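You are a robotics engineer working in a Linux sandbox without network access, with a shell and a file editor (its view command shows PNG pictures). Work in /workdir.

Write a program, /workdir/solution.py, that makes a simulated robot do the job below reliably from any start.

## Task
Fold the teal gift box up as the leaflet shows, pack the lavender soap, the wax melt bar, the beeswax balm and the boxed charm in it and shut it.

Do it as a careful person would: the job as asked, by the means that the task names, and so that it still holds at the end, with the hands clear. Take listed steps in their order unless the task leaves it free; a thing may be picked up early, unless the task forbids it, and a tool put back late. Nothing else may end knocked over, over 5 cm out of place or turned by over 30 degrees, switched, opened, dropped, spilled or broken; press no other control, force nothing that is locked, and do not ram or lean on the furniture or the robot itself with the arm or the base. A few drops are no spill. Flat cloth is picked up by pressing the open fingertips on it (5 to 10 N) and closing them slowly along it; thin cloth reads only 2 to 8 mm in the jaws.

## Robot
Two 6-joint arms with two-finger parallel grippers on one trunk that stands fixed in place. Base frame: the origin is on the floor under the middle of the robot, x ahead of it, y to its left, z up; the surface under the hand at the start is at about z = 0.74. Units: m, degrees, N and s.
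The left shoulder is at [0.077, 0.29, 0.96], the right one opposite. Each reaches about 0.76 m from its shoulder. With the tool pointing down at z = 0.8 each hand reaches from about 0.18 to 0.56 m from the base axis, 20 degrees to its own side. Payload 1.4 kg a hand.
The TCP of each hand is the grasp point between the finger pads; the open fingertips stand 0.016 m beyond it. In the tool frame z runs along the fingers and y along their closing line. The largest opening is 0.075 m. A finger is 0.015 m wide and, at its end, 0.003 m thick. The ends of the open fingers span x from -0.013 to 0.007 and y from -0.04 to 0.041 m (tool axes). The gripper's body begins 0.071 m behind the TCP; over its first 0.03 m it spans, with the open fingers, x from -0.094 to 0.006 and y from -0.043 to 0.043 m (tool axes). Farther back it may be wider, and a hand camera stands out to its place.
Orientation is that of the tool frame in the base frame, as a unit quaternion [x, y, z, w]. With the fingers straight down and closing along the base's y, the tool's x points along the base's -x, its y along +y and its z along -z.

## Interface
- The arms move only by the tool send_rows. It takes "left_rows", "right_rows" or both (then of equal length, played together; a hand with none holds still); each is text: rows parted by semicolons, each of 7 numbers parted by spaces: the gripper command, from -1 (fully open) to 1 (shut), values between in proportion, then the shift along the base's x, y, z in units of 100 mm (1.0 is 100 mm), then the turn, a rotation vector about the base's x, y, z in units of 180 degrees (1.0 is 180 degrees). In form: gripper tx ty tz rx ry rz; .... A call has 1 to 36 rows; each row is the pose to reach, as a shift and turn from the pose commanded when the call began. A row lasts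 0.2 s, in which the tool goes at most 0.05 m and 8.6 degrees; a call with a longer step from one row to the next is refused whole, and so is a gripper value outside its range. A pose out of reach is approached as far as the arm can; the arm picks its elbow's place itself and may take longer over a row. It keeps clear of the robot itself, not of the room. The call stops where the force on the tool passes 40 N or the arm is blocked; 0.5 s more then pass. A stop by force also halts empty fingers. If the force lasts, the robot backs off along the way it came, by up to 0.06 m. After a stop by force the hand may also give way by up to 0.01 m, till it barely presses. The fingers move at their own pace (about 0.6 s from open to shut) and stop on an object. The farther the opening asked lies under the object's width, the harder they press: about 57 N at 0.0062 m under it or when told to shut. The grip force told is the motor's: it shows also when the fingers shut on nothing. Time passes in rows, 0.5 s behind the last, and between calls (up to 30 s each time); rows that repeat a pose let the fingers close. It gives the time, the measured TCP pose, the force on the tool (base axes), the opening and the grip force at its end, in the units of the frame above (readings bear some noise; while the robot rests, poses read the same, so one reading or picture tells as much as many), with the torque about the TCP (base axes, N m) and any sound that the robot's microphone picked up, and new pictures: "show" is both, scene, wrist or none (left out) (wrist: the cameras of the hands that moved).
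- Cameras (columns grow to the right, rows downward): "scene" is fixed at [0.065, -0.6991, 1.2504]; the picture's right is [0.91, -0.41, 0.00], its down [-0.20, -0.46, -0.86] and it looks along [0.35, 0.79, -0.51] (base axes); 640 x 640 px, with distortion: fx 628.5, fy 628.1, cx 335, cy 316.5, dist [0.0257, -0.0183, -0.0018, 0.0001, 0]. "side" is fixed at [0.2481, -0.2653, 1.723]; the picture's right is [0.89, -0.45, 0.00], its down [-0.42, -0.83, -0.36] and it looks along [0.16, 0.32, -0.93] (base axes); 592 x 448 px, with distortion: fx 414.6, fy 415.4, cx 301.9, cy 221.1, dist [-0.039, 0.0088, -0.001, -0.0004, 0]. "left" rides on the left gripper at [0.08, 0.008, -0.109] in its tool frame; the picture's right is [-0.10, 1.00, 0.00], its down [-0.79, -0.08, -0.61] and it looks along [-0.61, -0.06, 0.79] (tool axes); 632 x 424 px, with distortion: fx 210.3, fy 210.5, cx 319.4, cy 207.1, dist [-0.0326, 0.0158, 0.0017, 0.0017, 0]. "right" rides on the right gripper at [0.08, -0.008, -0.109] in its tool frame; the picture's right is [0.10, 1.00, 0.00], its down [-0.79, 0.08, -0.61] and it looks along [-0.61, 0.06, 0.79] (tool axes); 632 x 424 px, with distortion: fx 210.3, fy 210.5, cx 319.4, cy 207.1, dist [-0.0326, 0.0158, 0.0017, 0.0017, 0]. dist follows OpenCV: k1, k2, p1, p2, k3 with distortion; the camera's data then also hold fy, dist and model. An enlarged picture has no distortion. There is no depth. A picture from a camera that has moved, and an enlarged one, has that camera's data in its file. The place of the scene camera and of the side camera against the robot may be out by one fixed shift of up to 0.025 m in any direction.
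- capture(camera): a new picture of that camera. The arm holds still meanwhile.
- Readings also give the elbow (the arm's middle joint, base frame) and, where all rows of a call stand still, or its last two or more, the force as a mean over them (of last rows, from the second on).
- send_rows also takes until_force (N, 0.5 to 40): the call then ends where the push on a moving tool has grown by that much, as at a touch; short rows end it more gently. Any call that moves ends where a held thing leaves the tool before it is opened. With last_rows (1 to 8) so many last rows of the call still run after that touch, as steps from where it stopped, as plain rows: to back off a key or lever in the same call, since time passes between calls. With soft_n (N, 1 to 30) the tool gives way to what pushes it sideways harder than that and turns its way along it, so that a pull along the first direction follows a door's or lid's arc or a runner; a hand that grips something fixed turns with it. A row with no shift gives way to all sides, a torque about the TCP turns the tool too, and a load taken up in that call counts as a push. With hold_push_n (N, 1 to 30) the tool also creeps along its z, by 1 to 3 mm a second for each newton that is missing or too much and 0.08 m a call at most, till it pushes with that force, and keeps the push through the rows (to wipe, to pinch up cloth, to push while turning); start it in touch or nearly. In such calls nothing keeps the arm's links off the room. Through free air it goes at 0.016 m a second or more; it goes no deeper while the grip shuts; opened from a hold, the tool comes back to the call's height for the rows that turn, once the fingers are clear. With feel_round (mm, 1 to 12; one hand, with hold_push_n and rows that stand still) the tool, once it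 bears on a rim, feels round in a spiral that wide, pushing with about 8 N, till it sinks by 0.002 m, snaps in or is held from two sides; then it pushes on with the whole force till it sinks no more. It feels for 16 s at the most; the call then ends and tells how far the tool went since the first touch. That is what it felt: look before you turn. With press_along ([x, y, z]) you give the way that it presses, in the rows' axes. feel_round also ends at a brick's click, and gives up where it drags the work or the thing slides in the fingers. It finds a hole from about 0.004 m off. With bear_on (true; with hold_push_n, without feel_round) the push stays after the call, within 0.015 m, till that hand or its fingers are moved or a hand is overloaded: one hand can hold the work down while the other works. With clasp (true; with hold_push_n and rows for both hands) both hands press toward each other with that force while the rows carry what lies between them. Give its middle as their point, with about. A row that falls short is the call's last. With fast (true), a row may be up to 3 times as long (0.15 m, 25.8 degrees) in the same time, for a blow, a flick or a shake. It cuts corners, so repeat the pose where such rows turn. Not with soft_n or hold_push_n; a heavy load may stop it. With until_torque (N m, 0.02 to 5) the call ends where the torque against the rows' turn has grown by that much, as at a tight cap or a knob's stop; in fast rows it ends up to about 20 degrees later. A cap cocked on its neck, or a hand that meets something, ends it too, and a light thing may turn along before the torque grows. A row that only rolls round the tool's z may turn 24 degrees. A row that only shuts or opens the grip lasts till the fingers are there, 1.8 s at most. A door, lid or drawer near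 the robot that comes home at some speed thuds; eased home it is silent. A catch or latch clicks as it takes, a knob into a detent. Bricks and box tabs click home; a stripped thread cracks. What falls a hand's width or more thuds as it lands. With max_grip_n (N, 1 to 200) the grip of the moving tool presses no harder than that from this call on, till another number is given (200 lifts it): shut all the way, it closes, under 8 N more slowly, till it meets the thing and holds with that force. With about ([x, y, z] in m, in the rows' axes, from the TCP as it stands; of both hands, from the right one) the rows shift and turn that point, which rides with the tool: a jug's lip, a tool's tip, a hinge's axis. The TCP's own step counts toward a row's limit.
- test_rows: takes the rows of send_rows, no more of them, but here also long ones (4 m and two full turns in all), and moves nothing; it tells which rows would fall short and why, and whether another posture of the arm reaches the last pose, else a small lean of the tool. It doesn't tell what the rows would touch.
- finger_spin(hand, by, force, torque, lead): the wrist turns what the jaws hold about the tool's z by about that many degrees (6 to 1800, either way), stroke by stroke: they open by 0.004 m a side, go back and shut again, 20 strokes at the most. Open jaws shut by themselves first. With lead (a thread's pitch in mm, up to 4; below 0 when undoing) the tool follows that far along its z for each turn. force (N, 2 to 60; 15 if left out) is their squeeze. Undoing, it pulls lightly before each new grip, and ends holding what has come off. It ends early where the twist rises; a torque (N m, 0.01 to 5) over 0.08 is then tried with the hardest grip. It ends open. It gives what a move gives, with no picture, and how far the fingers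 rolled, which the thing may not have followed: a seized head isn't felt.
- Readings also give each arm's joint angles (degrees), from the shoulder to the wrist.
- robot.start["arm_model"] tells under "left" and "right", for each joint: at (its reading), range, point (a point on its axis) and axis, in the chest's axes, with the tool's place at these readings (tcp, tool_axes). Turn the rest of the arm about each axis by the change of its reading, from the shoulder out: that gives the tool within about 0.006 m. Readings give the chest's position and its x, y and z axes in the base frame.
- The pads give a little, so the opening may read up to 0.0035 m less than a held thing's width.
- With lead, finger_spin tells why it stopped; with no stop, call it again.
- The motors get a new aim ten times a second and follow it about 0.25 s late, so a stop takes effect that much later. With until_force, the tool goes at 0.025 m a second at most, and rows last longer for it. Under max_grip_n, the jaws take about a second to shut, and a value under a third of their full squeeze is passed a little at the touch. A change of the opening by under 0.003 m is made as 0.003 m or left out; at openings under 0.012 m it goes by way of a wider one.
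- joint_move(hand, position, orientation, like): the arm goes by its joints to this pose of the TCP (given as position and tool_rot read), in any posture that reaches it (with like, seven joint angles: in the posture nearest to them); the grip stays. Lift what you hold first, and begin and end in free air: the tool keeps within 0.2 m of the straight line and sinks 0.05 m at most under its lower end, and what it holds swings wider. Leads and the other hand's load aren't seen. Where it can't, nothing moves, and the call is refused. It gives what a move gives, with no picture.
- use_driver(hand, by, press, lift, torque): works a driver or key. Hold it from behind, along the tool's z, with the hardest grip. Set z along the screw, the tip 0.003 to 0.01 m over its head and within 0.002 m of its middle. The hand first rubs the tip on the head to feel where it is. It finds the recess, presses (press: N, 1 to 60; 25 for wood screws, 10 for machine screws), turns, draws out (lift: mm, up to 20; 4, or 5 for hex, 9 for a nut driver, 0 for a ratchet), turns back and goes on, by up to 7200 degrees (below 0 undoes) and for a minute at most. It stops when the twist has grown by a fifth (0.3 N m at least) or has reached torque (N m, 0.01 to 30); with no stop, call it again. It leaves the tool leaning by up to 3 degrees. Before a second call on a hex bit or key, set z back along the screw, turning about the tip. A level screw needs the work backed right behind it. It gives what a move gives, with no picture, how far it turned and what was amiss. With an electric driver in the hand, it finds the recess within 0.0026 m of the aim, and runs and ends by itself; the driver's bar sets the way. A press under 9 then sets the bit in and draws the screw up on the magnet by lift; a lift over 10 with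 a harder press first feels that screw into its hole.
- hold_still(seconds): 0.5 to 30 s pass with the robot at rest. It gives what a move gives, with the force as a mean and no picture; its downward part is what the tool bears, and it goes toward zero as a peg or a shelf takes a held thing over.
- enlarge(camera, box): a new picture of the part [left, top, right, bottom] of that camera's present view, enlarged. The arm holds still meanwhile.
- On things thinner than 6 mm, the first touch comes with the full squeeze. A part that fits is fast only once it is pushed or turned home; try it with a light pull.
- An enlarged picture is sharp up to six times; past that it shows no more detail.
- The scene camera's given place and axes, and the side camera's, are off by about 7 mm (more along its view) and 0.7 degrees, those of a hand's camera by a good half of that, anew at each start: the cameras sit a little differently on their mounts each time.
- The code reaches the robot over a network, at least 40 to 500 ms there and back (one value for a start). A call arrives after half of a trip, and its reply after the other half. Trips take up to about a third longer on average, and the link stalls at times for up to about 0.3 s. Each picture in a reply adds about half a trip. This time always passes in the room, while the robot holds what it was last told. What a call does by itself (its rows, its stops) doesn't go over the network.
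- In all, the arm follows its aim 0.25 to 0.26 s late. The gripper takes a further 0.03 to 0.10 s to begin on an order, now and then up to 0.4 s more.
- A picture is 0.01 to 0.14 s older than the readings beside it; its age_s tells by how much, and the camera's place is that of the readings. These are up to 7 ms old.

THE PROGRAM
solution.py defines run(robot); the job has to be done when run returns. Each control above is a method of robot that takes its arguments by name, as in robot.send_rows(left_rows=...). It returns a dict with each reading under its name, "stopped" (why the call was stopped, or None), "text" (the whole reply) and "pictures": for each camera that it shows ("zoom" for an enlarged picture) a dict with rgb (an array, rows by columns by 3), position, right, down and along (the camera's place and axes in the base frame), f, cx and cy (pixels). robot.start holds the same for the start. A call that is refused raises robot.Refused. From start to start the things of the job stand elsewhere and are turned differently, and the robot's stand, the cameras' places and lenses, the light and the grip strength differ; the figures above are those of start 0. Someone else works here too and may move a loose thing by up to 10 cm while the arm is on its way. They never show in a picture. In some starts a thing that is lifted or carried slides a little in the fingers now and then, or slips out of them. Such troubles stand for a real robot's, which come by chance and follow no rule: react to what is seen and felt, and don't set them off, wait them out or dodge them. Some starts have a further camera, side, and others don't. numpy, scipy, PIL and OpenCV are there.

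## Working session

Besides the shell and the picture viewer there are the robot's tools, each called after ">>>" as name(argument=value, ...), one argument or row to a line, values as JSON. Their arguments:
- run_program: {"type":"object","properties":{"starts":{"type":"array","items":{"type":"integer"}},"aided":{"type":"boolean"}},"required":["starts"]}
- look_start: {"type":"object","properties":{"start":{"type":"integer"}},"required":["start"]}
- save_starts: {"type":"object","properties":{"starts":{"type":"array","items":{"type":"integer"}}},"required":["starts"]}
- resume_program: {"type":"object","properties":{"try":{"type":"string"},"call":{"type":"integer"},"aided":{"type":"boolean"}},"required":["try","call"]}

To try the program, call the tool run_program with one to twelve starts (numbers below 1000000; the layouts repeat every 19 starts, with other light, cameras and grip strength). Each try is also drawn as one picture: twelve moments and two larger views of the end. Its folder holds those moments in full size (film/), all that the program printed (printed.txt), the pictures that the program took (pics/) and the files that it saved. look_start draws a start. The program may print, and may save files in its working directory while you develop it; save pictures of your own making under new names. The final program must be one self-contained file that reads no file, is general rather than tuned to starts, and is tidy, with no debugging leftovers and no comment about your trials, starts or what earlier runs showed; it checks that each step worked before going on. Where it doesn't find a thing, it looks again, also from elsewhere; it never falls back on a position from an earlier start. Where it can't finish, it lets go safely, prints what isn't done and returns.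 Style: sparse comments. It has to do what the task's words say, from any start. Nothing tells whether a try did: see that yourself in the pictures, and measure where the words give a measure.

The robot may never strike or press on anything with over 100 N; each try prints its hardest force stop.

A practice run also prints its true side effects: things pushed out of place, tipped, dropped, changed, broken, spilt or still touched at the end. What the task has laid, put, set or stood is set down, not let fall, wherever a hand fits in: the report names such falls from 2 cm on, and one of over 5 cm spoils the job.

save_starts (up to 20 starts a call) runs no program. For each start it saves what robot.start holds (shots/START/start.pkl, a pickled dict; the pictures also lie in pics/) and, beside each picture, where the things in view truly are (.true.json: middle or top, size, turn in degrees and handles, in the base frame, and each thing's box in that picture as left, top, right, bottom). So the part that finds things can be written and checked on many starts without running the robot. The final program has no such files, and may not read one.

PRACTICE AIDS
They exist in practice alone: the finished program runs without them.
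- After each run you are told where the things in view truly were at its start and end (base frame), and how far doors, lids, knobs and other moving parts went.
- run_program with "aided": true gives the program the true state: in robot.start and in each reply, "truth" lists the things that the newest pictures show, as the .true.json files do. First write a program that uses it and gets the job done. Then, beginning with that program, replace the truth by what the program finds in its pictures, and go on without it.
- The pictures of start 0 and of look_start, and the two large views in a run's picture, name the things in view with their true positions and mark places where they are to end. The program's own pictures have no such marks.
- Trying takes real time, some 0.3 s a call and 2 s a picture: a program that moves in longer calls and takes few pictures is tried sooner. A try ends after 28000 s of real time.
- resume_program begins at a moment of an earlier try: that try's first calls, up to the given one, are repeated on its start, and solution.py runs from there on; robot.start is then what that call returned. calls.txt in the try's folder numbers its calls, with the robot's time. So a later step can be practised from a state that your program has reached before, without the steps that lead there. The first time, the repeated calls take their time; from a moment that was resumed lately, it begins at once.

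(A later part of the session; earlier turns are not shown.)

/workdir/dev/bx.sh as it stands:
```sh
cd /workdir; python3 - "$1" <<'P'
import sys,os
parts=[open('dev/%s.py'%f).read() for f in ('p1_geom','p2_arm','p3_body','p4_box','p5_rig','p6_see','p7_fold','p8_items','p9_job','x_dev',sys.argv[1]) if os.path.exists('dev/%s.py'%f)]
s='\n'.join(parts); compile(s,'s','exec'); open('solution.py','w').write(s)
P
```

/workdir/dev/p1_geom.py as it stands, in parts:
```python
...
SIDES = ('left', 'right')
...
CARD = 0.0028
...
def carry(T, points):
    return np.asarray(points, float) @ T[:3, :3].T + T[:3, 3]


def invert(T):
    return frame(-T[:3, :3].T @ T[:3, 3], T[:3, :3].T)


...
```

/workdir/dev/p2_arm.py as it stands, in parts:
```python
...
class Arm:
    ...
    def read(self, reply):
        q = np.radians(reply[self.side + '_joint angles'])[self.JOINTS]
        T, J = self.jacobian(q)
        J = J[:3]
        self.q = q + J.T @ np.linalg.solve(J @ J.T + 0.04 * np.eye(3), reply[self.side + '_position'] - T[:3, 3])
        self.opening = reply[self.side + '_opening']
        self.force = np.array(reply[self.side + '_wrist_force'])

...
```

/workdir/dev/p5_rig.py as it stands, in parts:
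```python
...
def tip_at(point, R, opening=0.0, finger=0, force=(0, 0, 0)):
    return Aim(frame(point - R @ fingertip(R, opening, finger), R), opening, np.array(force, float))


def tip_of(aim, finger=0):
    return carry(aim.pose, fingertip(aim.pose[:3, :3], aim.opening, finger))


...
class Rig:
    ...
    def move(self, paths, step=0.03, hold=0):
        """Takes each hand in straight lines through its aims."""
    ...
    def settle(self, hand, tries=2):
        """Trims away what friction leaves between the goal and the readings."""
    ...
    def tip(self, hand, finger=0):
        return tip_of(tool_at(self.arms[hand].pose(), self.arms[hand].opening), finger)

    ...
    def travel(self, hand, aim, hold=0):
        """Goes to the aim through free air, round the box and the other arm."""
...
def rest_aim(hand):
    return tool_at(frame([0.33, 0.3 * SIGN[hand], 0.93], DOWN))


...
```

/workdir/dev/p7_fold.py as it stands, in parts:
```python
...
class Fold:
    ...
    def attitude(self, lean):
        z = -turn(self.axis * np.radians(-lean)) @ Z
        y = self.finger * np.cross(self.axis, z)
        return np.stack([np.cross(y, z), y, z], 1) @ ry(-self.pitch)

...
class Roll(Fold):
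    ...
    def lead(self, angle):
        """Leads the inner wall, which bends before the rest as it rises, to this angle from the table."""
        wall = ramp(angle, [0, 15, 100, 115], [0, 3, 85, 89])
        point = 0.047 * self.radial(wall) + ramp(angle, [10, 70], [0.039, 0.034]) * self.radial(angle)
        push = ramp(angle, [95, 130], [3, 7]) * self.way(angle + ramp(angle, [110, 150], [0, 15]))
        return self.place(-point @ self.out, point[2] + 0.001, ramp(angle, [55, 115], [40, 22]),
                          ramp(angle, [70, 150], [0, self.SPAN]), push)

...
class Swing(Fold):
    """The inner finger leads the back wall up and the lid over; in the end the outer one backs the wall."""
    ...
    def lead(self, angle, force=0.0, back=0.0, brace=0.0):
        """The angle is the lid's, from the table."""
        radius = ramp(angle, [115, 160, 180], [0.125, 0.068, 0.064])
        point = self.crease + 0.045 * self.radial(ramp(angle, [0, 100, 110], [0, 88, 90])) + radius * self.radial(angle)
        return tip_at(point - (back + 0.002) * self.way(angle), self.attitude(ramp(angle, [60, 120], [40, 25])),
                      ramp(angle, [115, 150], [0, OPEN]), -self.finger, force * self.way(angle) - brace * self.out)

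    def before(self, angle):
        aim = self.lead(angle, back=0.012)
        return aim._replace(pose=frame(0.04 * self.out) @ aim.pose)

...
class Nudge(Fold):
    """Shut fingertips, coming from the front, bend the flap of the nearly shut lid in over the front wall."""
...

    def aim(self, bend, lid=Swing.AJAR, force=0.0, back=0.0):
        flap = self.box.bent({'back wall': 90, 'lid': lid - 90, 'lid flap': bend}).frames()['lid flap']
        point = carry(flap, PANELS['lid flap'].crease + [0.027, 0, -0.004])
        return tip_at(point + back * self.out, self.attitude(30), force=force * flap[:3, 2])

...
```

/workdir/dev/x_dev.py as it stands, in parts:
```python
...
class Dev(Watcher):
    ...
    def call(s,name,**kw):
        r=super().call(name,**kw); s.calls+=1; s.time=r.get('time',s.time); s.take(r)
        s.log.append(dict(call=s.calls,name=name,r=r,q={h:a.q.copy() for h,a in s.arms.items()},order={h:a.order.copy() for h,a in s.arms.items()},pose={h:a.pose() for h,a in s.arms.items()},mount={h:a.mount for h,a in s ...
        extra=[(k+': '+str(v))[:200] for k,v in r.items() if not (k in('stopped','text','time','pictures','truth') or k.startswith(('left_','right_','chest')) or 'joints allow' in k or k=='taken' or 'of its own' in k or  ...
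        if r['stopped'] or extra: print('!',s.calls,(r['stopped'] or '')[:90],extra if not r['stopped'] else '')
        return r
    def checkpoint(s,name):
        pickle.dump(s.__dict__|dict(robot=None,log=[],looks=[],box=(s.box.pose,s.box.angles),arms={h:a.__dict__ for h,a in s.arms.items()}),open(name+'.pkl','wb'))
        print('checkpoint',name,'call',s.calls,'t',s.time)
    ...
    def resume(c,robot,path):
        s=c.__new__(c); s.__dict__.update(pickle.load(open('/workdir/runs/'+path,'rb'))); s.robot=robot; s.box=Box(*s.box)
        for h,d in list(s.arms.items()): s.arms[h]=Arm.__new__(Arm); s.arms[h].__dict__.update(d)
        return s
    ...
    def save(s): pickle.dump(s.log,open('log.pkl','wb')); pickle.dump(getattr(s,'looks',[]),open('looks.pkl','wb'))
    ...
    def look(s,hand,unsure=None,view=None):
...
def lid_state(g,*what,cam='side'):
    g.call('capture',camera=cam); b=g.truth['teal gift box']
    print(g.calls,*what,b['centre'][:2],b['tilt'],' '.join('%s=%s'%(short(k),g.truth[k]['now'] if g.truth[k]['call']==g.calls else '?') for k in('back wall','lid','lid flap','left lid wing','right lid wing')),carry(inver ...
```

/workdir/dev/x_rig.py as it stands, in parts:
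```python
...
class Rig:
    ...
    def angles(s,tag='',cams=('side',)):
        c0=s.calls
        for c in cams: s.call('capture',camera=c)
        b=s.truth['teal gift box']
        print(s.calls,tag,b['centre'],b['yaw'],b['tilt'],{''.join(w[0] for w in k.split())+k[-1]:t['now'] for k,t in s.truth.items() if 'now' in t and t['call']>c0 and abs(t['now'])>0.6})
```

>>> resume_program(
  try="061_start6",
  call=346,
  aided=true,
)

```text
start 6: the program ran to its end; ended at 976 s after 132 calls; force stops 0; side effects: none; picture: runs/062_start6/film.png
truly, at the start (base frame, m): teal gift box middle [0.386, -0.015, 0.741], turned -100.0 degrees; lavender soap middle [0.34, 0.211, 0.749], turned -44.0 degrees; teal gift box inside top [0.388, -0.015, 0.743], turned -100.0 degrees; wax melt bar middle [0.445, 0.23, 0.748], turned -3.0 degrees; beeswax balm middle [0.358, -0.214, 0.749], turned -13.0 degrees; boxed charm middle [0.567, -0.224, 0.748], turned -34.0 degrees; teal gift box right front ear middle [0.267, -0.11, 0.741], turned to -0.0 degrees (shut 90.0, open 0.0); teal gift box left front ear middle [0.305, 0.115, 0.741], turned to -0.0 degrees (shut 90.0, open 0.0); teal gift box right side middle [0.367, -0.127, 0.741], turned to 0.0 degrees (shut 90.0, open 0.0); teal gift box left side middle [0.406, 0.098, 0.741], turned to 0.0 degrees (shut 90.0, open 0.0); teal gift box front wall middle [0.288, 0.002, 0.741], turned to -0.0 degrees (shut 90.0, open 0.0); teal gift box wall top middle [0.263, 0.006, 0.741], turned to -0.0 degrees (shut 90.0, open 0.0); teal gift box inner wall middle [0.238, 0.011, 0.741], turned to -0.0 degrees (shut 90.0, open 0.0); teal gift box right back ear middle [0.464, -0.144, 0.741], turned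 to 0.0 degrees (shut 90.0, open 0.0); teal gift box left back ear middle [0.503, 0.081, 0.741], turned to 0.0 degrees (shut 90.0, open 0.0); teal gift box back wall middle [0.484, -0.032, 0.741], turned to -0.0 degrees (shut 90.0, open 0.0)
truly, at the end (base frame, m): teal gift box middle [0.382, 0.132, 0.741], turned 179.0 degrees; lavender soap middle [0.339, 0.104, 0.752], turned -1.0 degrees; teal gift box inside top [0.382, 0.131, 0.743], turned 179.0 degrees; wax melt bar middle [0.412, 0.16, 0.751], turned -1.0 degrees; beeswax balm middle [0.417, 0.1, 0.752], turned -14.0 degrees; boxed charm middle [0.341, 0.158, 0.751], turned -1.0 degrees; teal gift box wall top middle [0.383, 0.206, 0.787], turned to 81.1 degrees (shut 90.0, open 0.0); teal gift box right front ear middle [0.32, 0.206, 0.764], turned to 89.6 degrees (shut 90.0, open 0.0); teal gift box front wall middle [0.383, 0.209, 0.764], turned to 89.4 degrees (shut 90.0, open 0.0); teal gift box inner wall middle [0.383, 0.202, 0.765], turned to 97.9 degrees (shut 90.0, open 0.0); teal gift box right side middle [0.291, 0.133, 0.764], turned to 90.1 degrees (shut 90.0, open 0.0); teal gift box lid flap middle [0.38, -0.043, 0.912], turned to 58.4 degrees (shut 90.0, open 0.0); teal gift box left side middle [0.474, 0.131, 0.764], turned to 90.0 degrees (shut 90.0, open 0.0); teal gift box right back ear middle [0.315, 0.058, 0.764], turned to 86.5 degrees (shut 90.0, open 0.0); teal gift box lid middle [0.38, -0.013, 0.835], turned to 12.5 degrees (shut 90.0, open 0.0); teal gift box right lid wing middle [0.296, 0.001, 0.846], turned to 100.2 degrees (shut 90.0, open 0.0)
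truly, parts that move: teal gift box right front ear turns from 90 (shut) to 0 (open) degrees: -0 at the start, -0 to 89.6 on the way, 89.6 at the end; teal gift box left front ear turns from 90 (shut) to 0 (open) degrees: -0 at the start, -0 to -0 on the way, -0 at the end; teal gift box right side turns from 90 (shut) to 0 (open) degrees: 0 at the start, 0 to 90.1 on the way, 90.1 at the end; teal gift box left side turns from 90 (shut) to 0 (open) degrees: 0 at the start, 0 to 90 on the way, 90 at the end; teal gift box front wall turns from 90 (shut) to 0 (open) degrees: -0 at the start, -0 to 89.8 on the way, 89.4 at the end; teal gift box wall top turns from 90 (shut) to 0 (open) degrees: -0 at the start, -0 to 81.5 on the way, 81.1 at the end; teal gift box inner wall turns from 90 (shut) to 0 (open) degrees: -0 at the start, -0 to 99 on the way, 97.9 at the end; teal gift box right back ear turns from 90 (shut) to 0 (open) degrees: 0 at the start, 0 to 90 on the way, 86.5 at the end
back right 1.0 (0, -1, 8) pin 0.91 14 [0. 0.] [-0.07 -0.23 -0.97]
351  look r 59/62 [2 4 0] 
353   grip 0.0026
358  look r 71/74 [0 5 1] bwl=13/14~2
364  look l 199/228 [2 3 0] bwl=38/40~2 lfp=52/58~4
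checkpoint raised call 364 t 747.4
wax melt bar 0.0356
   [-31.52  29.45  11.  ] -1.0
lavender soap 0.0439
   [ 23.75 -42.59  12.  ] -1.0
boxed charm 0.0356
   [-27.3  -40.48  11.  ] -1.0
beeswax balm 0.0459
   [25.39 35.45 12.  ] -14.0
checkpoint packed call 438 t 865.7
440  look l 77/85 [2 3 0] lfp=52/58~4
448 free [0.38, 0.033] 0 bwl=90.6 ld=25.6 lfp=58.4 llwg=100.6 rlwg=100.2 [ 25.78  -1.78 158.6 ] [-3.2 -2.9 -0.4]
checkpoint half call 448 t 883.8
450 130 [0.38, 0.055] 0 bwl=90.6 ld=31.3 lfp=58.4 llwg=100.6 rlwg=100.2 [ 21.    -1.36 123.34] [ 1.2 -0.8  2.5]
452 145 [0.38, 0.078] 0 bwl=90.6 ld=29.9 lfp=? llwg=100.6 rlwg=100.2 [33.69 -0.29 86.5 ] [-0.1 -1.1  3.7]
454 155 [0.38, 0.096] 0 bwl=87.4 ld=19.0 lfp=? llwg=100.6 rlwg=100.2 [45.78 -2.65 61.5 ] [ 0.3 -1.   2.5]
456 163 [0.38, 0.097] 0 bwl=86.5 ld=17.6 lfp=? llwg=100.6 rlwg=100.2 [50.09 -2.75 49.6 ] [-0.8 -0.7  3.8]
checkpoint ajar call 456 t 891.2
458 near [-85.27  -2.07  74.33] [0.38, 0.097] 0 bwl=86.2 ld=17.5 lfp=? llwg=? rlwg=100.2 [50.32 -2.9  49.13] [ 0.1 -0.8  3.1]
460 75 [-76.97  -2.15  65.14] [-77.95  -0.    67.43] [0.382, 0.121] 0 bwl=67.6 ld=14.8 lfp=? llwg=? rlwg=? [46.37 -0.23 48.73] [ 0.2 -1.   0.5]
462 90 [-66.22  -0.46  64.24] [-71.97   0.    63.56] [0.382, 0.122] 0 bwl=67.5 ld=15.0 lfp=? llwg=100.6 rlwg=? [44.07  0.64 49.3 ] [-0.1 -1.5  0.4]
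464 106 [-52.97  -1.36  65.59] [-64.72   0.    61.28] [0.382, 0.129] 0 bwl=67.0 ld=14.9 lfp=? llwg=100.6 rlwg=100.2 [37.87 -0.08 51.39] [-0.1 -1.2  1.6]
466 168 [-52.62   2.04  55.93] [0.382, 0.132] 0 bwl=66.2 ld=14.8 lfp=? llwg=100.6 rlwg=100.2 [35.    0.41 47.29] [-0.1 -1.9  1.3]
468 off [-90.03  -1.57  57.32] [0.382, 0.132] 0 bwl=61.9 ld=14.8 lfp=? llwg=? rlwg=? [48.23 -5.1  33.8 ] [-1.1 -0.6  2.3]
470 pressed [0.382, 0.132] 0 bwl=57.3 ld=14.7 lfp=? llwg=? rlwg=? [ 57.27 -10.64  16.69] [-0.7  1.   8. ]
472 released [0.382, 0.132] 0 bwl=65.4 ld=15.6 lfp=58.4 llwg=100.6 rlwg=100.2 [48.43  2.08 89.64] [-0.6  0.4 -2.6]
476 later [0.382, 0.132] 0 bwl=? ld=12.5 lfp=58.4 llwg=? rlwg=100.2 [338.35 -46.61 176.78] [ 0.4  0.4 -1.2]
478 later [0.382, 0.132] 0 bwl=? ld=12.5 lfp=58.4 llwg=? rlwg=100.2 [338.42 -45.5  178.41] [ 0.9 -0.6 -0.6]
```

```bash
cd /workdir/dev; python3 - <<'P'
s=open('p7_fold.py').read()
s=s.replace('''    def aim(self, bend, lid=Swing.AJAR, force=0.0, back=0.0):
''','''    def guard(self, inward, up, weight=0.0):
        """Fingertips astride the wall's outer corner or, lower down, before its face."""
        return tip_at(self.crease - inward * self.out + (up - CARD / 2) * Z, self.attitude(35), 0.01, -self.finger,
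                      -weight * (Z + 0.15 * self.out))

    def aim(self, bend, lid=Swing.AJAR, force=0.0, back=0.0):
''')
open('p7_fold.py','w').write(s)
P
cat > e14.py <<'P'
def shut1(g):
    W=lambda f=0:carry(invert(g.box.pose),g.tip('left',f))*1000
    nu=Nudge(g.box,'front wall',106,0,1,8)
    g.travel('left',nu.guard(0,0.08),hold=2); g.look('left'); nu=Nudge(g.box,'front wall',106,0,1,8)
    g.move({'left':[nu.guard(0.003,0.056)]},step=0.015); g.settle('left'); g.move({'left':[nu.guard(0.004,0.048),nu.guard(0.005,0.048,9)]},step=0.005,hold=2); print(W(-1))
    sw=Swing(g.box,'back wall',180,0,-1,8); a0=g.box.angles['back wall']
    g.travel('right',sw.before(a0)); g.move({'right':[sw.lead(a0,back=0.01)]+[sw.lead(a,1) for a in np.linspace(a0,115,8)]},step=0.02,hold=3); lid_state(g,115,W(-1))
    g.move({'right':[sw.lead(a,1.5) for a in (125,135,145)]},step=0.012,hold=2); lid_state(g,145,W(-1),cam='scene')
    g.move({'left':[nu.guard(0.005,0.05),nu.guard(-0.005,0.051),nu.guard(-0.004,0.036)]},step=0.01,hold=2); lid_state(g,'stop',W(-1))
    for a in (155,163):
        g.move({'right':[sw.lead(a,1.5)]},step=0.012,hold=2); lid_state(g,a,cam='scene' if a in(163,) else 'side')
    g.move({'left':[nu.guard(-0.025,0.04),nu.aim(55,back=0.02)]},step=0.015,hold=2)
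    g.checkpoint('ajar')
    g.move({'left':[nu.aim(55)]},step=0.012,hold=2); lid_state(g,'near',W())
    for b,f in ((75,1.5),(90,3),(106,4.5)):
        g.move({'left':[nu.aim(b,force=f)],'right':[sw.lead(163,1.5,brace=f)]},step=0.005,hold=2); lid_state(g,b,W(),carry(invert(g.box.pose),tip_of(nu.aim(b)))*1000,cam='scene' if b==106 else 'side')
    g.move({'left':[nu.aim(104,168,force=4.5)],'right':[sw.lead(168,2.5,brace=4.5)]},step=0.005,hold=2); lid_state(g,168,W())
    g.move({'left':[nu.aim(90,166,back=0.02)],'right':[sw.lead(169,4)]},step=0.005,hold=2); lid_state(g,'off',W())
    g.move({'right':[sw.lead(180,8)]},step=0.005,hold=15); lid_state(g,'pressed')
    g.move({'right':[sw.lead(180),sw.lead(180,back=0.06)]},step=0.015,hold=2); lid_state(g,'released')
    g.move({h:[rest_aim(h)] for h in SIDES})
    for k in range(2): g.call('hold_still',seconds=30); lid_state(g,'later',cam='scene' if k else 'side')
def run(robot):
    g=Dev.resume(robot,'062_start6/packed.pkl')
    try:
        shut1(g)
    finally: g.save()
P
sh bx.sh e14
```

```text
(no output)
```

>>> resume_program(
  try="062_start6",
  call=438,
  aided=true,
)

```text
start 6: the program ran to its end; ended at 978 s after 39 calls; force stops 0; side effects: none; picture: runs/063_start6/film.png
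truly, at the start (base frame, m): teal gift box middle [0.386, -0.015, 0.741], turned -100.0 degrees; lavender soap middle [0.34, 0.211, 0.749], turned -44.0 degrees; teal gift box inside top [0.388, -0.015, 0.743], turned -100.0 degrees; wax melt bar middle [0.445, 0.23, 0.748], turned -3.0 degrees; beeswax balm middle [0.358, -0.214, 0.749], turned -13.0 degrees; boxed charm middle [0.567, -0.224, 0.748], turned -34.0 degrees; teal gift box right front ear middle [0.267, -0.11, 0.741], turned to -0.0 degrees (shut 90.0, open 0.0); teal gift box left front ear middle [0.305, 0.115, 0.741], turned to -0.0 degrees (shut 90.0, open 0.0); teal gift box right side middle [0.367, -0.127, 0.741], turned to 0.0 degrees (shut 90.0, open 0.0); teal gift box left side middle [0.406, 0.098, 0.741], turned to 0.0 degrees (shut 90.0, open 0.0); teal gift box front wall middle [0.288, 0.002, 0.741], turned to -0.0 degrees (shut 90.0, open 0.0); teal gift box wall top middle [0.263, 0.006, 0.741], turned to -0.0 degrees (shut 90.0, open 0.0); teal gift box inner wall middle [0.238, 0.011, 0.741], turned to -0.0 degrees (shut 90.0, open 0.0); teal gift box right back ear middle [0.464, -0.144, 0.741], turned to 0.0 degrees (shut 90.0, open 0.0); teal gift box left back ear middle [0.503, 0.081, 0.741], turned to 0.0 degrees (shut 90.0, open 0.0); teal gift box back wall middle [0.484, -0.032, 0.741], turned to -0.0 degrees (shut 90.0, open 0.0)
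truly, at the end (base frame, m): teal gift box middle [0.38, 0.031, 0.741], turned 179.0 degrees; lavender soap middle [0.337, 0.008, 0.752], turned -1.0 degrees; teal gift box inside top [0.38, 0.029, 0.743], turned 179.0 degrees; wax melt bar middle [0.41, 0.062, 0.751], turned -1.0 degrees; beeswax balm middle [0.415, 0.005, 0.752], turned -14.0 degrees; boxed charm middle [0.339, 0.059, 0.751], turned -1.0 degrees; teal gift box wall top middle [0.381, 0.104, 0.787], turned to 81.5 degrees (shut 90.0, open 0.0); teal gift box front wall middle [0.381, 0.108, 0.764], turned to 89.4 degrees (shut 90.0, open 0.0); teal gift box lid middle [0.379, -0.061, 0.847], turned to 49.2 degrees (shut 90.0, open 0.0); teal gift box inner wall middle [0.381, 0.101, 0.765], turned to 97.5 degrees (shut 90.0, open 0.0); teal gift box lid flap middle [0.379, -0.032, 0.926], turned to 50.5 degrees (shut 90.0, open 0.0); teal gift box right lid wing middle [0.295, -0.043, 0.847], turned to 100.2 degrees (shut 90.0, open 0.0); teal gift box left lid wing middle [0.463, -0.045, 0.847], turned to 100.6 degrees (shut 90.0, open 0.0); teal gift box back wall middle [0.379, -0.06, 0.759], turned to 51.4 degrees (shut 90.0, open 0.0); teal gift box right back ear middle [0.313, -0.043, 0.764], turned to 87.0 degrees (shut 90.0, open 0.0); teal gift box right side middle [0.289, 0.032, 0.764], turned to 90.1 degrees (shut 90.0, open 0.0)
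truly, parts that move: teal gift box right front ear turns from 90 (shut) to 0 (open) degrees: -0 at the start, -0 to 90 on the way, 89.6 at the end; teal gift box left front ear turns from 90 (shut) to 0 (open) degrees: -0 at the start, -0 to -0 on the way, -0 at the end; teal gift box right side turns from 90 (shut) to 0 (open) degrees: 0 at the start, 0 to 90.1 on the way, 90.1 at the end; teal gift box left side turns from 90 (shut) to 0 (open) degrees: 0 at the start, 0 to 90 on the way, 90 at the end; teal gift box front wall turns from 90 (shut) to 0 (open) degrees: -0 at the start, -0 to 90.6 on the way, 89.4 at the end; teal gift box wall top turns from 90 (shut) to 0 (open) degrees: -0 at the start, -0 to 81.5 on the way, 81.5 at the end; teal gift box inner wall turns from 90 (shut) to 0 (open) degrees: -0 at the start, -0 to 97.8 on the way, 97.5 at the end; teal gift box right back ear turns from 90 (shut) to 0 (open) degrees: 0 at the start, 0 to 90.1 on the way, 87 at the end
440  look l 234/269 [2 3 0] lfp=53/58~3
[-70.19  -1.74  47.15]
447 115 [-69.07  -1.4   47.1 ] [0.38, 0.03] 0 bwl=? ld=25.9 lfp=58.4 llwg=100.6 rlwg=100.2 [ 27.57  -2.1  158.47] [-3.5 -3.4  0.3]
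449 145 [-69.    -1.33  47.12] [0.38, 0.03] 0 bwl=90.5 ld=57.1 lfp=58.4 llwg=100.6 rlwg=100.2 [30.51 -0.76 87.27] [0.  0.3 2.8]
451 stop [-77.3   -2.14  45.05] [0.379, 0.03] 0 bwl=90.5 ld=57.2 lfp=58.4 llwg=100.6 rlwg=100.2 [30.54 -0.52 86.3 ] [0.  0.3 2.9]
453 155 [0.38, 0.03] 0 bwl=90.5 ld=62.9 lfp=58.4 llwg=100.6 rlwg=100.2 [36.87 -0.88 71.64] [0.4 0.  8.2]
455 163 [0.38, 0.03] 0 bwl=90.6 ld=70.2 lfp=58.4 llwg=? rlwg=100.2 [37.   -0.5  70.55] [-0.9 -0.5 12.4]
checkpoint ajar call 456 t 894.8
458 near [-85.56  -0.55  73.7 ] [0.38, 0.03] 0 bwl=90.6 ld=72.3 lfp=58.4 llwg=? rlwg=100.2 [36.97 -0.49 70.26] [-1.7 -1.1 11.6]
460 75 [-79.52  -1.57  65.53] [-77.95  -0.    67.43] [0.38, 0.03] 0 bwl=90.6 ld=73.6 lfp=62.6 llwg=? rlwg=100.2 [35.61 -1.18 70.61] [-1.7 -1.4 11. ]
462 90 [-72.01  -1.51  63.33] [-71.97  -0.    63.56] [0.38, 0.03] 0 bwl=90.6 ld=73.3 lfp=78.3 llwg=? rlwg=100.2 [34.1  -2.13 71.  ] [-2.1 -2.7 11.4]
464 106 [-67.57  -1.46  62.79] [-64.72   0.    61.28] [0.38, 0.03] 0 bwl=90.5 ld=74.5 lfp=83.9 llwg=? rlwg=100.2 [33.57 -2.19 70.93] [-2.4 -4.8 11.5]
466 168 [-68.82   0.19  54.08] [0.38, 0.03] 0 bwl=90.6 ld=74.0 lfp=89.0 llwg=? rlwg=100.2 [33.65 -2.4  70.7 ] [-1.8 -6.  16.1]
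468 off [-92.97  -0.69  54.16] [0.38, 0.031] 0 bwl=90.6 ld=82.3 lfp=57.4 llwg=? rlwg=100.2 [35.58 -1.25 68.27] [-2.7 -2.6 17.3]
470 pressed [0.38, 0.031] 0 bwl=90.6 ld=83.7 lfp=50.3 llwg=? rlwg=100.2 [35.95 -1.34 67.13] [-4.  -4.  27.2]
472 released [0.38, 0.031] 0 bwl=79.9 ld=62.1 lfp=50.4 llwg=100.6 rlwg=100.2 [47.33  0.21 92.36] [ 0.1 -0.9 -1.3]
475 later [0.38, 0.031] 0 bwl=51.4 ld=49.2 lfp=50.5 llwg=100.6 rlwg=100.2 [339.1  -45.16 176.84] [ 0.7  0.5 -0.6]
477 later [0.38, 0.031] 0 bwl=51.4 ld=49.2 lfp=50.5 llwg=100.6 rlwg=100.2 [339.42 -44.02 178.22] [-0.3  0.6 -0.7]
```

```bash
cd /workdir/dev; ls -la; wc -l p*.py x_dev.py e14.py; cat bx.sh
```

```text
total 792
drwxr-xr-x 2 agent agent   4096 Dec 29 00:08 .
drwxr-xr-x 7 agent agent   4096 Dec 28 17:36 ..
-rw-r--r-- 1 agent agent    810 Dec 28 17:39 a1.py
-rw-r--r-- 1 agent agent   1379 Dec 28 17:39 a2.py
-rw-r--r-- 1 agent agent   1374 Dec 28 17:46 a3.py
-rw-r--r-- 1 agent agent   2097 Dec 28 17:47 a4.py
-rw-r--r-- 1 agent agent    640 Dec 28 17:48 a5.py
-rw-r--r-- 1 agent agent    812 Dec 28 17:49 a6.py
-rw-r--r-- 1 agent agent   3349 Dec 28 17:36 base0.py
-rw-r--r-- 1 agent agent    311 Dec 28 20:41 bx.sh
-rw-r--r-- 1 agent agent   2147 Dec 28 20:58 c1.py
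-rw-r--r-- 1 agent agent    564 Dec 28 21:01 c2.py
-rw-r--r-- 1 agent agent   1840 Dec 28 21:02 c3.py
-rw-r--r-- 1 agent agent 472089 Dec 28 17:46 cal.pkl
-rw-r--r-- 1 agent agent    993 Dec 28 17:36 e1.py
-rw-r--r-- 1 agent agent    829 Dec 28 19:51 e10.py
-rw-r--r-- 1 agent agent    747 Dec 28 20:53 e11.py
-rw-r--r-- 1 agent agent    362 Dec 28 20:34 e12.py
-rw-r--r-- 1 agent agent    732 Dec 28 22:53 e13.py
-rw-r--r-- 1 agent agent   2142 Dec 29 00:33 e14.py
-rw-r--r-- 1 agent agent    630 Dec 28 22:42 e15.py
-rw-r--r-- 1 agent agent   1529 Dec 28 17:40 e2.py
-rw-r--r-- 1 agent agent   1612 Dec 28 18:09 e3.py
-rw-r--r-- 1 agent agent   1392 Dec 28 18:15 e4.py
-rw-r--r-- 1 agent agent   1457 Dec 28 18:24 e5.py
-rw-r--r-- 1 agent agent   1211 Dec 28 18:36 e6.py
-rw-r--r-- 1 agent agent    463 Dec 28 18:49 e7.py
-rw-r--r-- 1 agent agent   1312 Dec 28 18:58 e8.py
-rw-r--r-- 1 agent agent    641 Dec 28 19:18 e9.py
-rw-r--r-- 1 agent agent   1671 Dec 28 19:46 fake.py
-rw-r--r-- 1 agent agent   1105 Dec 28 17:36 geo0.py
-rw-r--r-- 1 agent agent    804 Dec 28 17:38 geo1.py
-rw-r--r-- 1 agent agent    817 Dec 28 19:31 h1.py
-rw-r--r-- 1 agent agent   1243 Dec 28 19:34 h2.py
-rw-r--r-- 1 agent agent   1329 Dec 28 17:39 kin0.py
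-rw-r--r-- 1 agent agent    501 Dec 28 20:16 lg.py
-rw-r--r-- 1 agent agent    793 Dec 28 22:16 m.py
-rw-r--r-- 1 agent agent   4659 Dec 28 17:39 model0.py
-rw-r--r-- 1 agent agent    678 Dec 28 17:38 mont.py
-rw-r--r-- 1 agent agent   2345 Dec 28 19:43 old_twist.py
-rw-r--r-- 1 agent agent   1468 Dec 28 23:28 p1_geom.py
-rw-r--r-- 1 agent agent   5257 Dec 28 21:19 p2_arm.py
-rw-r--r-- 1 agent agent   1448 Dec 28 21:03 p3_body.py
-rw-r--r-- 1 agent agent   3838 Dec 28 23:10 p4_box.py
-rw-r--r-- 1 agent agent   9589 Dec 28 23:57 p5_rig.py
-rw-r--r-- 1 agent agent  17613 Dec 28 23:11 p6_see.py
-rw-r--r-- 1 agent agent  20147 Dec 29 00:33 p7_fold.py
-rw-r--r-- 1 agent agent   6856 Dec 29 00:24 p9_job.py
-rw-r--r-- 1 agent agent    781 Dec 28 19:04 r1.py
-rw-r--r-- 1 agent agent   1296 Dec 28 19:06 r2.py
-rw-r--r-- 1 agent agent    558 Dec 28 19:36 t1.py
-rw-r--r-- 1 agent agent   1564 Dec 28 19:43 t2.py
-rw-r--r-- 1 agent agent   1048 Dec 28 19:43 t3.py
-rw-r--r-- 1 agent agent    387 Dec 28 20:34 t4.py
-rw-r--r-- 1 agent agent    566 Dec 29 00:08 t5.py
-rw-r--r-- 1 agent agent   1991 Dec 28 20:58 v0.py
-rw-r--r-- 1 agent agent    694 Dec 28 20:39 v1.py
-rw-r--r-- 1 agent agent   1199 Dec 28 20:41 v2.py
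-rw-r--r-- 1 agent agent    498 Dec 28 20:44 v3.py
-rw-r--r-- 1 agent agent    524 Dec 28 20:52 v4.py
-rw-r--r-- 1 agent agent    335 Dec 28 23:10 v5.py
-rw-r--r-- 1 agent agent    424 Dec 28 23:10 v6.py
-rw-r--r-- 1 agent agent   4824 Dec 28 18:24 x_cal.py
-rw-r--r-- 1 agent agent   6909 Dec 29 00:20 x_dev.py
-rw-r--r-- 1 agent agent   5409 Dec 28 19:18 x_fold.py
-rw-r--r-- 1 agent agent   6498 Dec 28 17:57 x_rig.py
   81 p1_geom.py
  119 p2_arm.py
   32 p3_body.py
   82 p4_box.py
  212 p5_rig.py
  337 p6_see.py
  447 p7_fold.py
  151 p9_job.py
   81 x_dev.py
   27 e14.py
 1569 total
cd /workdir; python3 - "$1" <<'P'
import sys,os
parts=[open('dev/%s.py'%f).read() for f in ('p1_geom','p2_arm','p3_body','p4_box','p5_rig','p6_see','p7_fold','p8_items','p9_job','x_dev',sys.argv[1]) if os.path.exists('dev/%s.py'%f)]
s='\n'.join(parts); compile(s,'s','exec'); open('solution.py','w').write(s)
P
```

```bash
cd /workdir/dev; cat p1_geom.py p2_arm.py p3_body.py
```

```text
import copy
import heapq
import itertools
from collections import namedtuple

import cv2
import numpy as np
from scipy.spatial.transform import Rotation

SIDES = ('left', 'right')
SIGN = {'left': 1, 'right': -1}
TABLE = 0.74
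CARD = 0.0028
MM = 0.001


def turn(vector):
    return cv2.Rodrigues(np.asarray(vector, float))[0]


def turn_vector(R):
    return Rotation.from_matrix(R).as_rotvec()


def frame(p=(0, 0, 0), R=None):
    T = np.eye(4)
    T[:3, 3] = p
    if R is not None:
        T[:3, :3] = R
    return T


def rx(deg):
    return turn([np.radians(deg), 0, 0])


def ry(deg):
    return turn([0, np.radians(deg), 0])


def rz(deg):
    return turn([0, 0, np.radians(deg)])


def about(point, R):
    return frame(point - R @ point, R)


def carry(T, points):
    return np.asarray(points, float) @ T[:3, :3].T + T[:3, 3]


def invert(T):
    return frame(-T[:3, :3].T @ T[:3, 3], T[:3, :3].T)


def gap(A, B):
    """The shift and turn, in base axes, that lead from pose A to pose B."""
    return np.r_[B[:3, 3] - A[:3, 3], turn_vector(B[:3, :3] @ A[:3, :3].T)]


def nudged(T, step):
    return frame(T[:3, 3] + step[:3], turn(step[3:]) @ T[:3, :3])


def squared(R):
    u, _, vt = np.linalg.svd(R)
    return u @ vt


def unit(v):
    v = np.asarray(v, float)
    return v / (np.linalg.norm(v, axis=-1, keepdims=True) + 1e-12)


def wrap(angle, period=360):
    return (angle + period / 2) % period - period / 2


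DOWN = np.diag([-1.0, 1.0, -1.0])


DOWN = np.diag([-1.0, 1.0, -1.0])


def camera_pose(picture):
    return frame(picture['position'], squared(np.stack([picture['right'], picture['down'], picture['along']], 1)))


class Arm:
    """Kinematics of one arm. Its true pose differs from the readings by joint offsets and a shift."""
    FRICTION = np.radians([0.3, 1.15, 0.75, 0.6, 0.6, 0.6])
    STIFFNESS = np.array([80.0, 80.0, 80.0, 10.0, 10.0, 10.0])
    JOINTS = [0, 1, 3, 4, 5, 6]

    def __init__(self, side, start):
        model = start['arm_model'][side]
        chest = np.round(start['chest position'], 3)
        self.side = side
        self.at = np.radians(model['at'])[self.JOINTS]
        self.limits = np.radians(model['range'])[self.JOINTS]
        self.points = np.array(model['point'])[self.JOINTS] + chest
        self.axes = unit(np.array(model['axis'])[self.JOINTS])
        self.home = frame(np.array(model['tcp']) + chest, squared(np.array(model['tool_axes']).T))
        self.offset, self.local, self.shift = np.zeros(6), np.zeros(6), np.zeros(3)
        self.read(start)
        self.width = self.opening
        self.slacken()
        self.told_mount = invert(self.fk(self.q)) @ camera_pose(start['pictures'][side])
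        self.mount = self.told_mount.copy()

    def chain(self, q):
        R, t = np.eye(3), np.zeros(3)
        points, axes = np.empty((6, 3)), np.empty((6, 3))
        for j, (p, a) in enumerate(zip(self.points, self.axes)):
            points[j], axes[j] = R @ p + t, R @ a
            R = R @ turn(a * (q[j] - self.at[j]))
            t = points[j] - R @ p
        return frame(t, R) @ self.home, points, axes

    def fk(self, q):
        return self.chain(q)[0]

    def jacobian(self, q):
        T, points, axes = self.chain(q)
        return T, np.vstack([np.cross(axes, T[:3, 3] - points).T, axes.T])

    def ik(self, target, q):
        q = q.copy()
        for _ in range(40):
            T, J = self.jacobian(q)
            error = gap(T, target)
            if np.abs(error).max() < 2e-5:
                return q
            step = np.linalg.solve(J.T @ J + 1e-5 * np.eye(6), J.T @ error)
            q += step * min(1.0, 0.4 / np.abs(step).max())
        return None

    def read(self, reply):
        q = np.radians(reply[self.side + '_joint angles'])[self.JOINTS]
        T, J = self.jacobian(q)
        J = J[:3]
        self.q = q + J.T @ np.linalg.solve(J @ J.T + 0.04 * np.eye(3), reply[self.side + '_position'] - T[:3, 3])
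        self.opening = reply[self.side + '_opening']
        self.force = np.array(reply[self.side + '_wrist_force'])

    def read_camera(self, picture):
        q = self.ik(camera_pose(picture) @ invert(self.told_mount), self.q)
        self.q = self.q if q is None else q

    def pose(self, q=None):
        return frame(self.shift) @ self.fk((self.q if q is None else q) + self.offset + self.local)

    def solve(self, target, seed):
        """The joint readings at which the tool truly is at the target, or None."""
        slack = self.offset + self.local
        q = self.ik(frame(-self.shift) @ target, seed + slack)
        return q - slack if q is not None and self.margin(q - slack) > 0 else None

    def margin(self, q):
        """Degrees left to the joint limits, or to the stretch of the elbow at which the readings lose track."""
        bend = q[2] - np.radians(14.5)
        longer = self.shift[:2] @ [np.cos(q[0]), -SIGN[self.side] * np.sin(q[0])] / 0.5186
        true_bend = 2 * np.arccos(np.clip(np.cos(bend / 2) + longer, -1, 1))
        elbow = min(min(bend, true_bend) - np.radians(12), 4 * (np.radians(15) - abs(bend - true_bend)))
        return np.degrees(min((q - self.limits[:, 0]).min(), (self.limits[:, 1] - q).min(), elbow)) - 2

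    def seed(self, target):
        reach = heading(target[:3, 3] - self.points[0])
        roll = wrap(heading(-target[:3, 0]) - reach)
        return np.radians([-SIGN[self.side] * reach, 50, 70, 45, 90, SIGN[self.side] * np.clip(roll, -110, 110)])

    def slacken(self):
        self.goal, self.order, self.sent = self.q.copy(), self.q.copy(), self.fk(self.q)
        self.drag, self.push = np.zeros(6), np.zeros(3)
        self.adrift = False

    def aim(self):
        return Aim(self.pose(self.goal), self.width, self.push)

    def head_for(self, q, opening, force):
        """The joint order that brings the readings to q against friction and the force."""
        self.drag = np.clip(self.drag + (q - self.goal) / np.radians(0.15), -1, 1)
        self.goal, self.width, self.push = q, opening, force
        return self.pushing(q, force) + self.drag * self.FRICTION, opening

    def pushing(self, q, force):
        return q + self.jacobian(q)[1][:3].T @ force / self.STIFFNESS

    def give(self, way):
        """Metres that the tool yields for each newton along this way."""
        return ((way @ self.jacobian(self.q)[1][:3]) ** 2 / self.STIFFNESS).sum()

    def rows(self, steps):
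        start, rows = self.sent, []
        for self.order, opening in steps:
            self.sent = self.fk(self.order)
            d = gap(start, self.sent)
            rows.append([np.clip(1 - 2 * opening / OPEN, -1, 1), *d[:3] * 10, *d[3:] / np.pi])
        return ';'.join(' '.join(f'{x:.5f}' for x in row) for row in rows)

# Balls (x, y, z, radius) that cover a hand and one of its fingers, in tool axes.
SHELL = MM * np.array([
    [-20, 24, -88, 24], [-20, -24, -88, 24], [-66, 24, -88, 24], [-66, -24, -88, 24], [-85, 0, -110, 18],
    [-44, 0, -120, 33], [-44, 0, -155, 33], [-44, 0, -190, 33], [87, 0, -118, 25], [50, 0, -125, 14],
    [15, 0, -130, 14]])
FINGER = MM * np.array([
    [-2, 2, 9, 7], [-6, 4, -10, 12], [-12, 6, -34, 17], [-8, 9, -60, 16], [-40, 9, -56, 17], [-75, 9, -66, 16]])


def body(arm, q, opening, as_read=False):
    """Balls that cover the forearm and hand; the fingers' come last."""
    T, p, axes = arm.chain(q if as_read else q + arm.offset + arm.local)
    finger = FINGER + [0, opening / 2, 0, 0]
    hand = np.vstack([SHELL, finger, finger * [1, -1, 1, 1]])
    hand[:, :3] = carry(T, hand[:, :3])
    out = unit((p[4] - p[5]) @ axes[4] * axes[4])
    forearm = [[*(p[2] + (p[3] - p[2]) * s), 0.045] for s in (0, 0.25, 0.5, 0.75, 1)]
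    balls = np.vstack([forearm, [*(p[4] + 0.022 * out), 0.04], [*(p[3] + 0.04 * out), 0.035], hand])
    return balls if as_read else balls + [*arm.shift, 0]


def apart(a, b):
    return (np.linalg.norm(a[:, None, :3] - b[None, :, :3], axis=2) - a[:, 3:] - b[:, 3]).min(initial=1.0)


def off_trunk(balls):
    return (np.hypot(np.maximum(balls[:, 0] - 0.17, 0), np.maximum(balls[:, 2] - 0.868, 0)) - balls[:, 3]).min()


def off_table(balls):
    return (balls[:, 2] - balls[:, 3]).min() - TABLE
```

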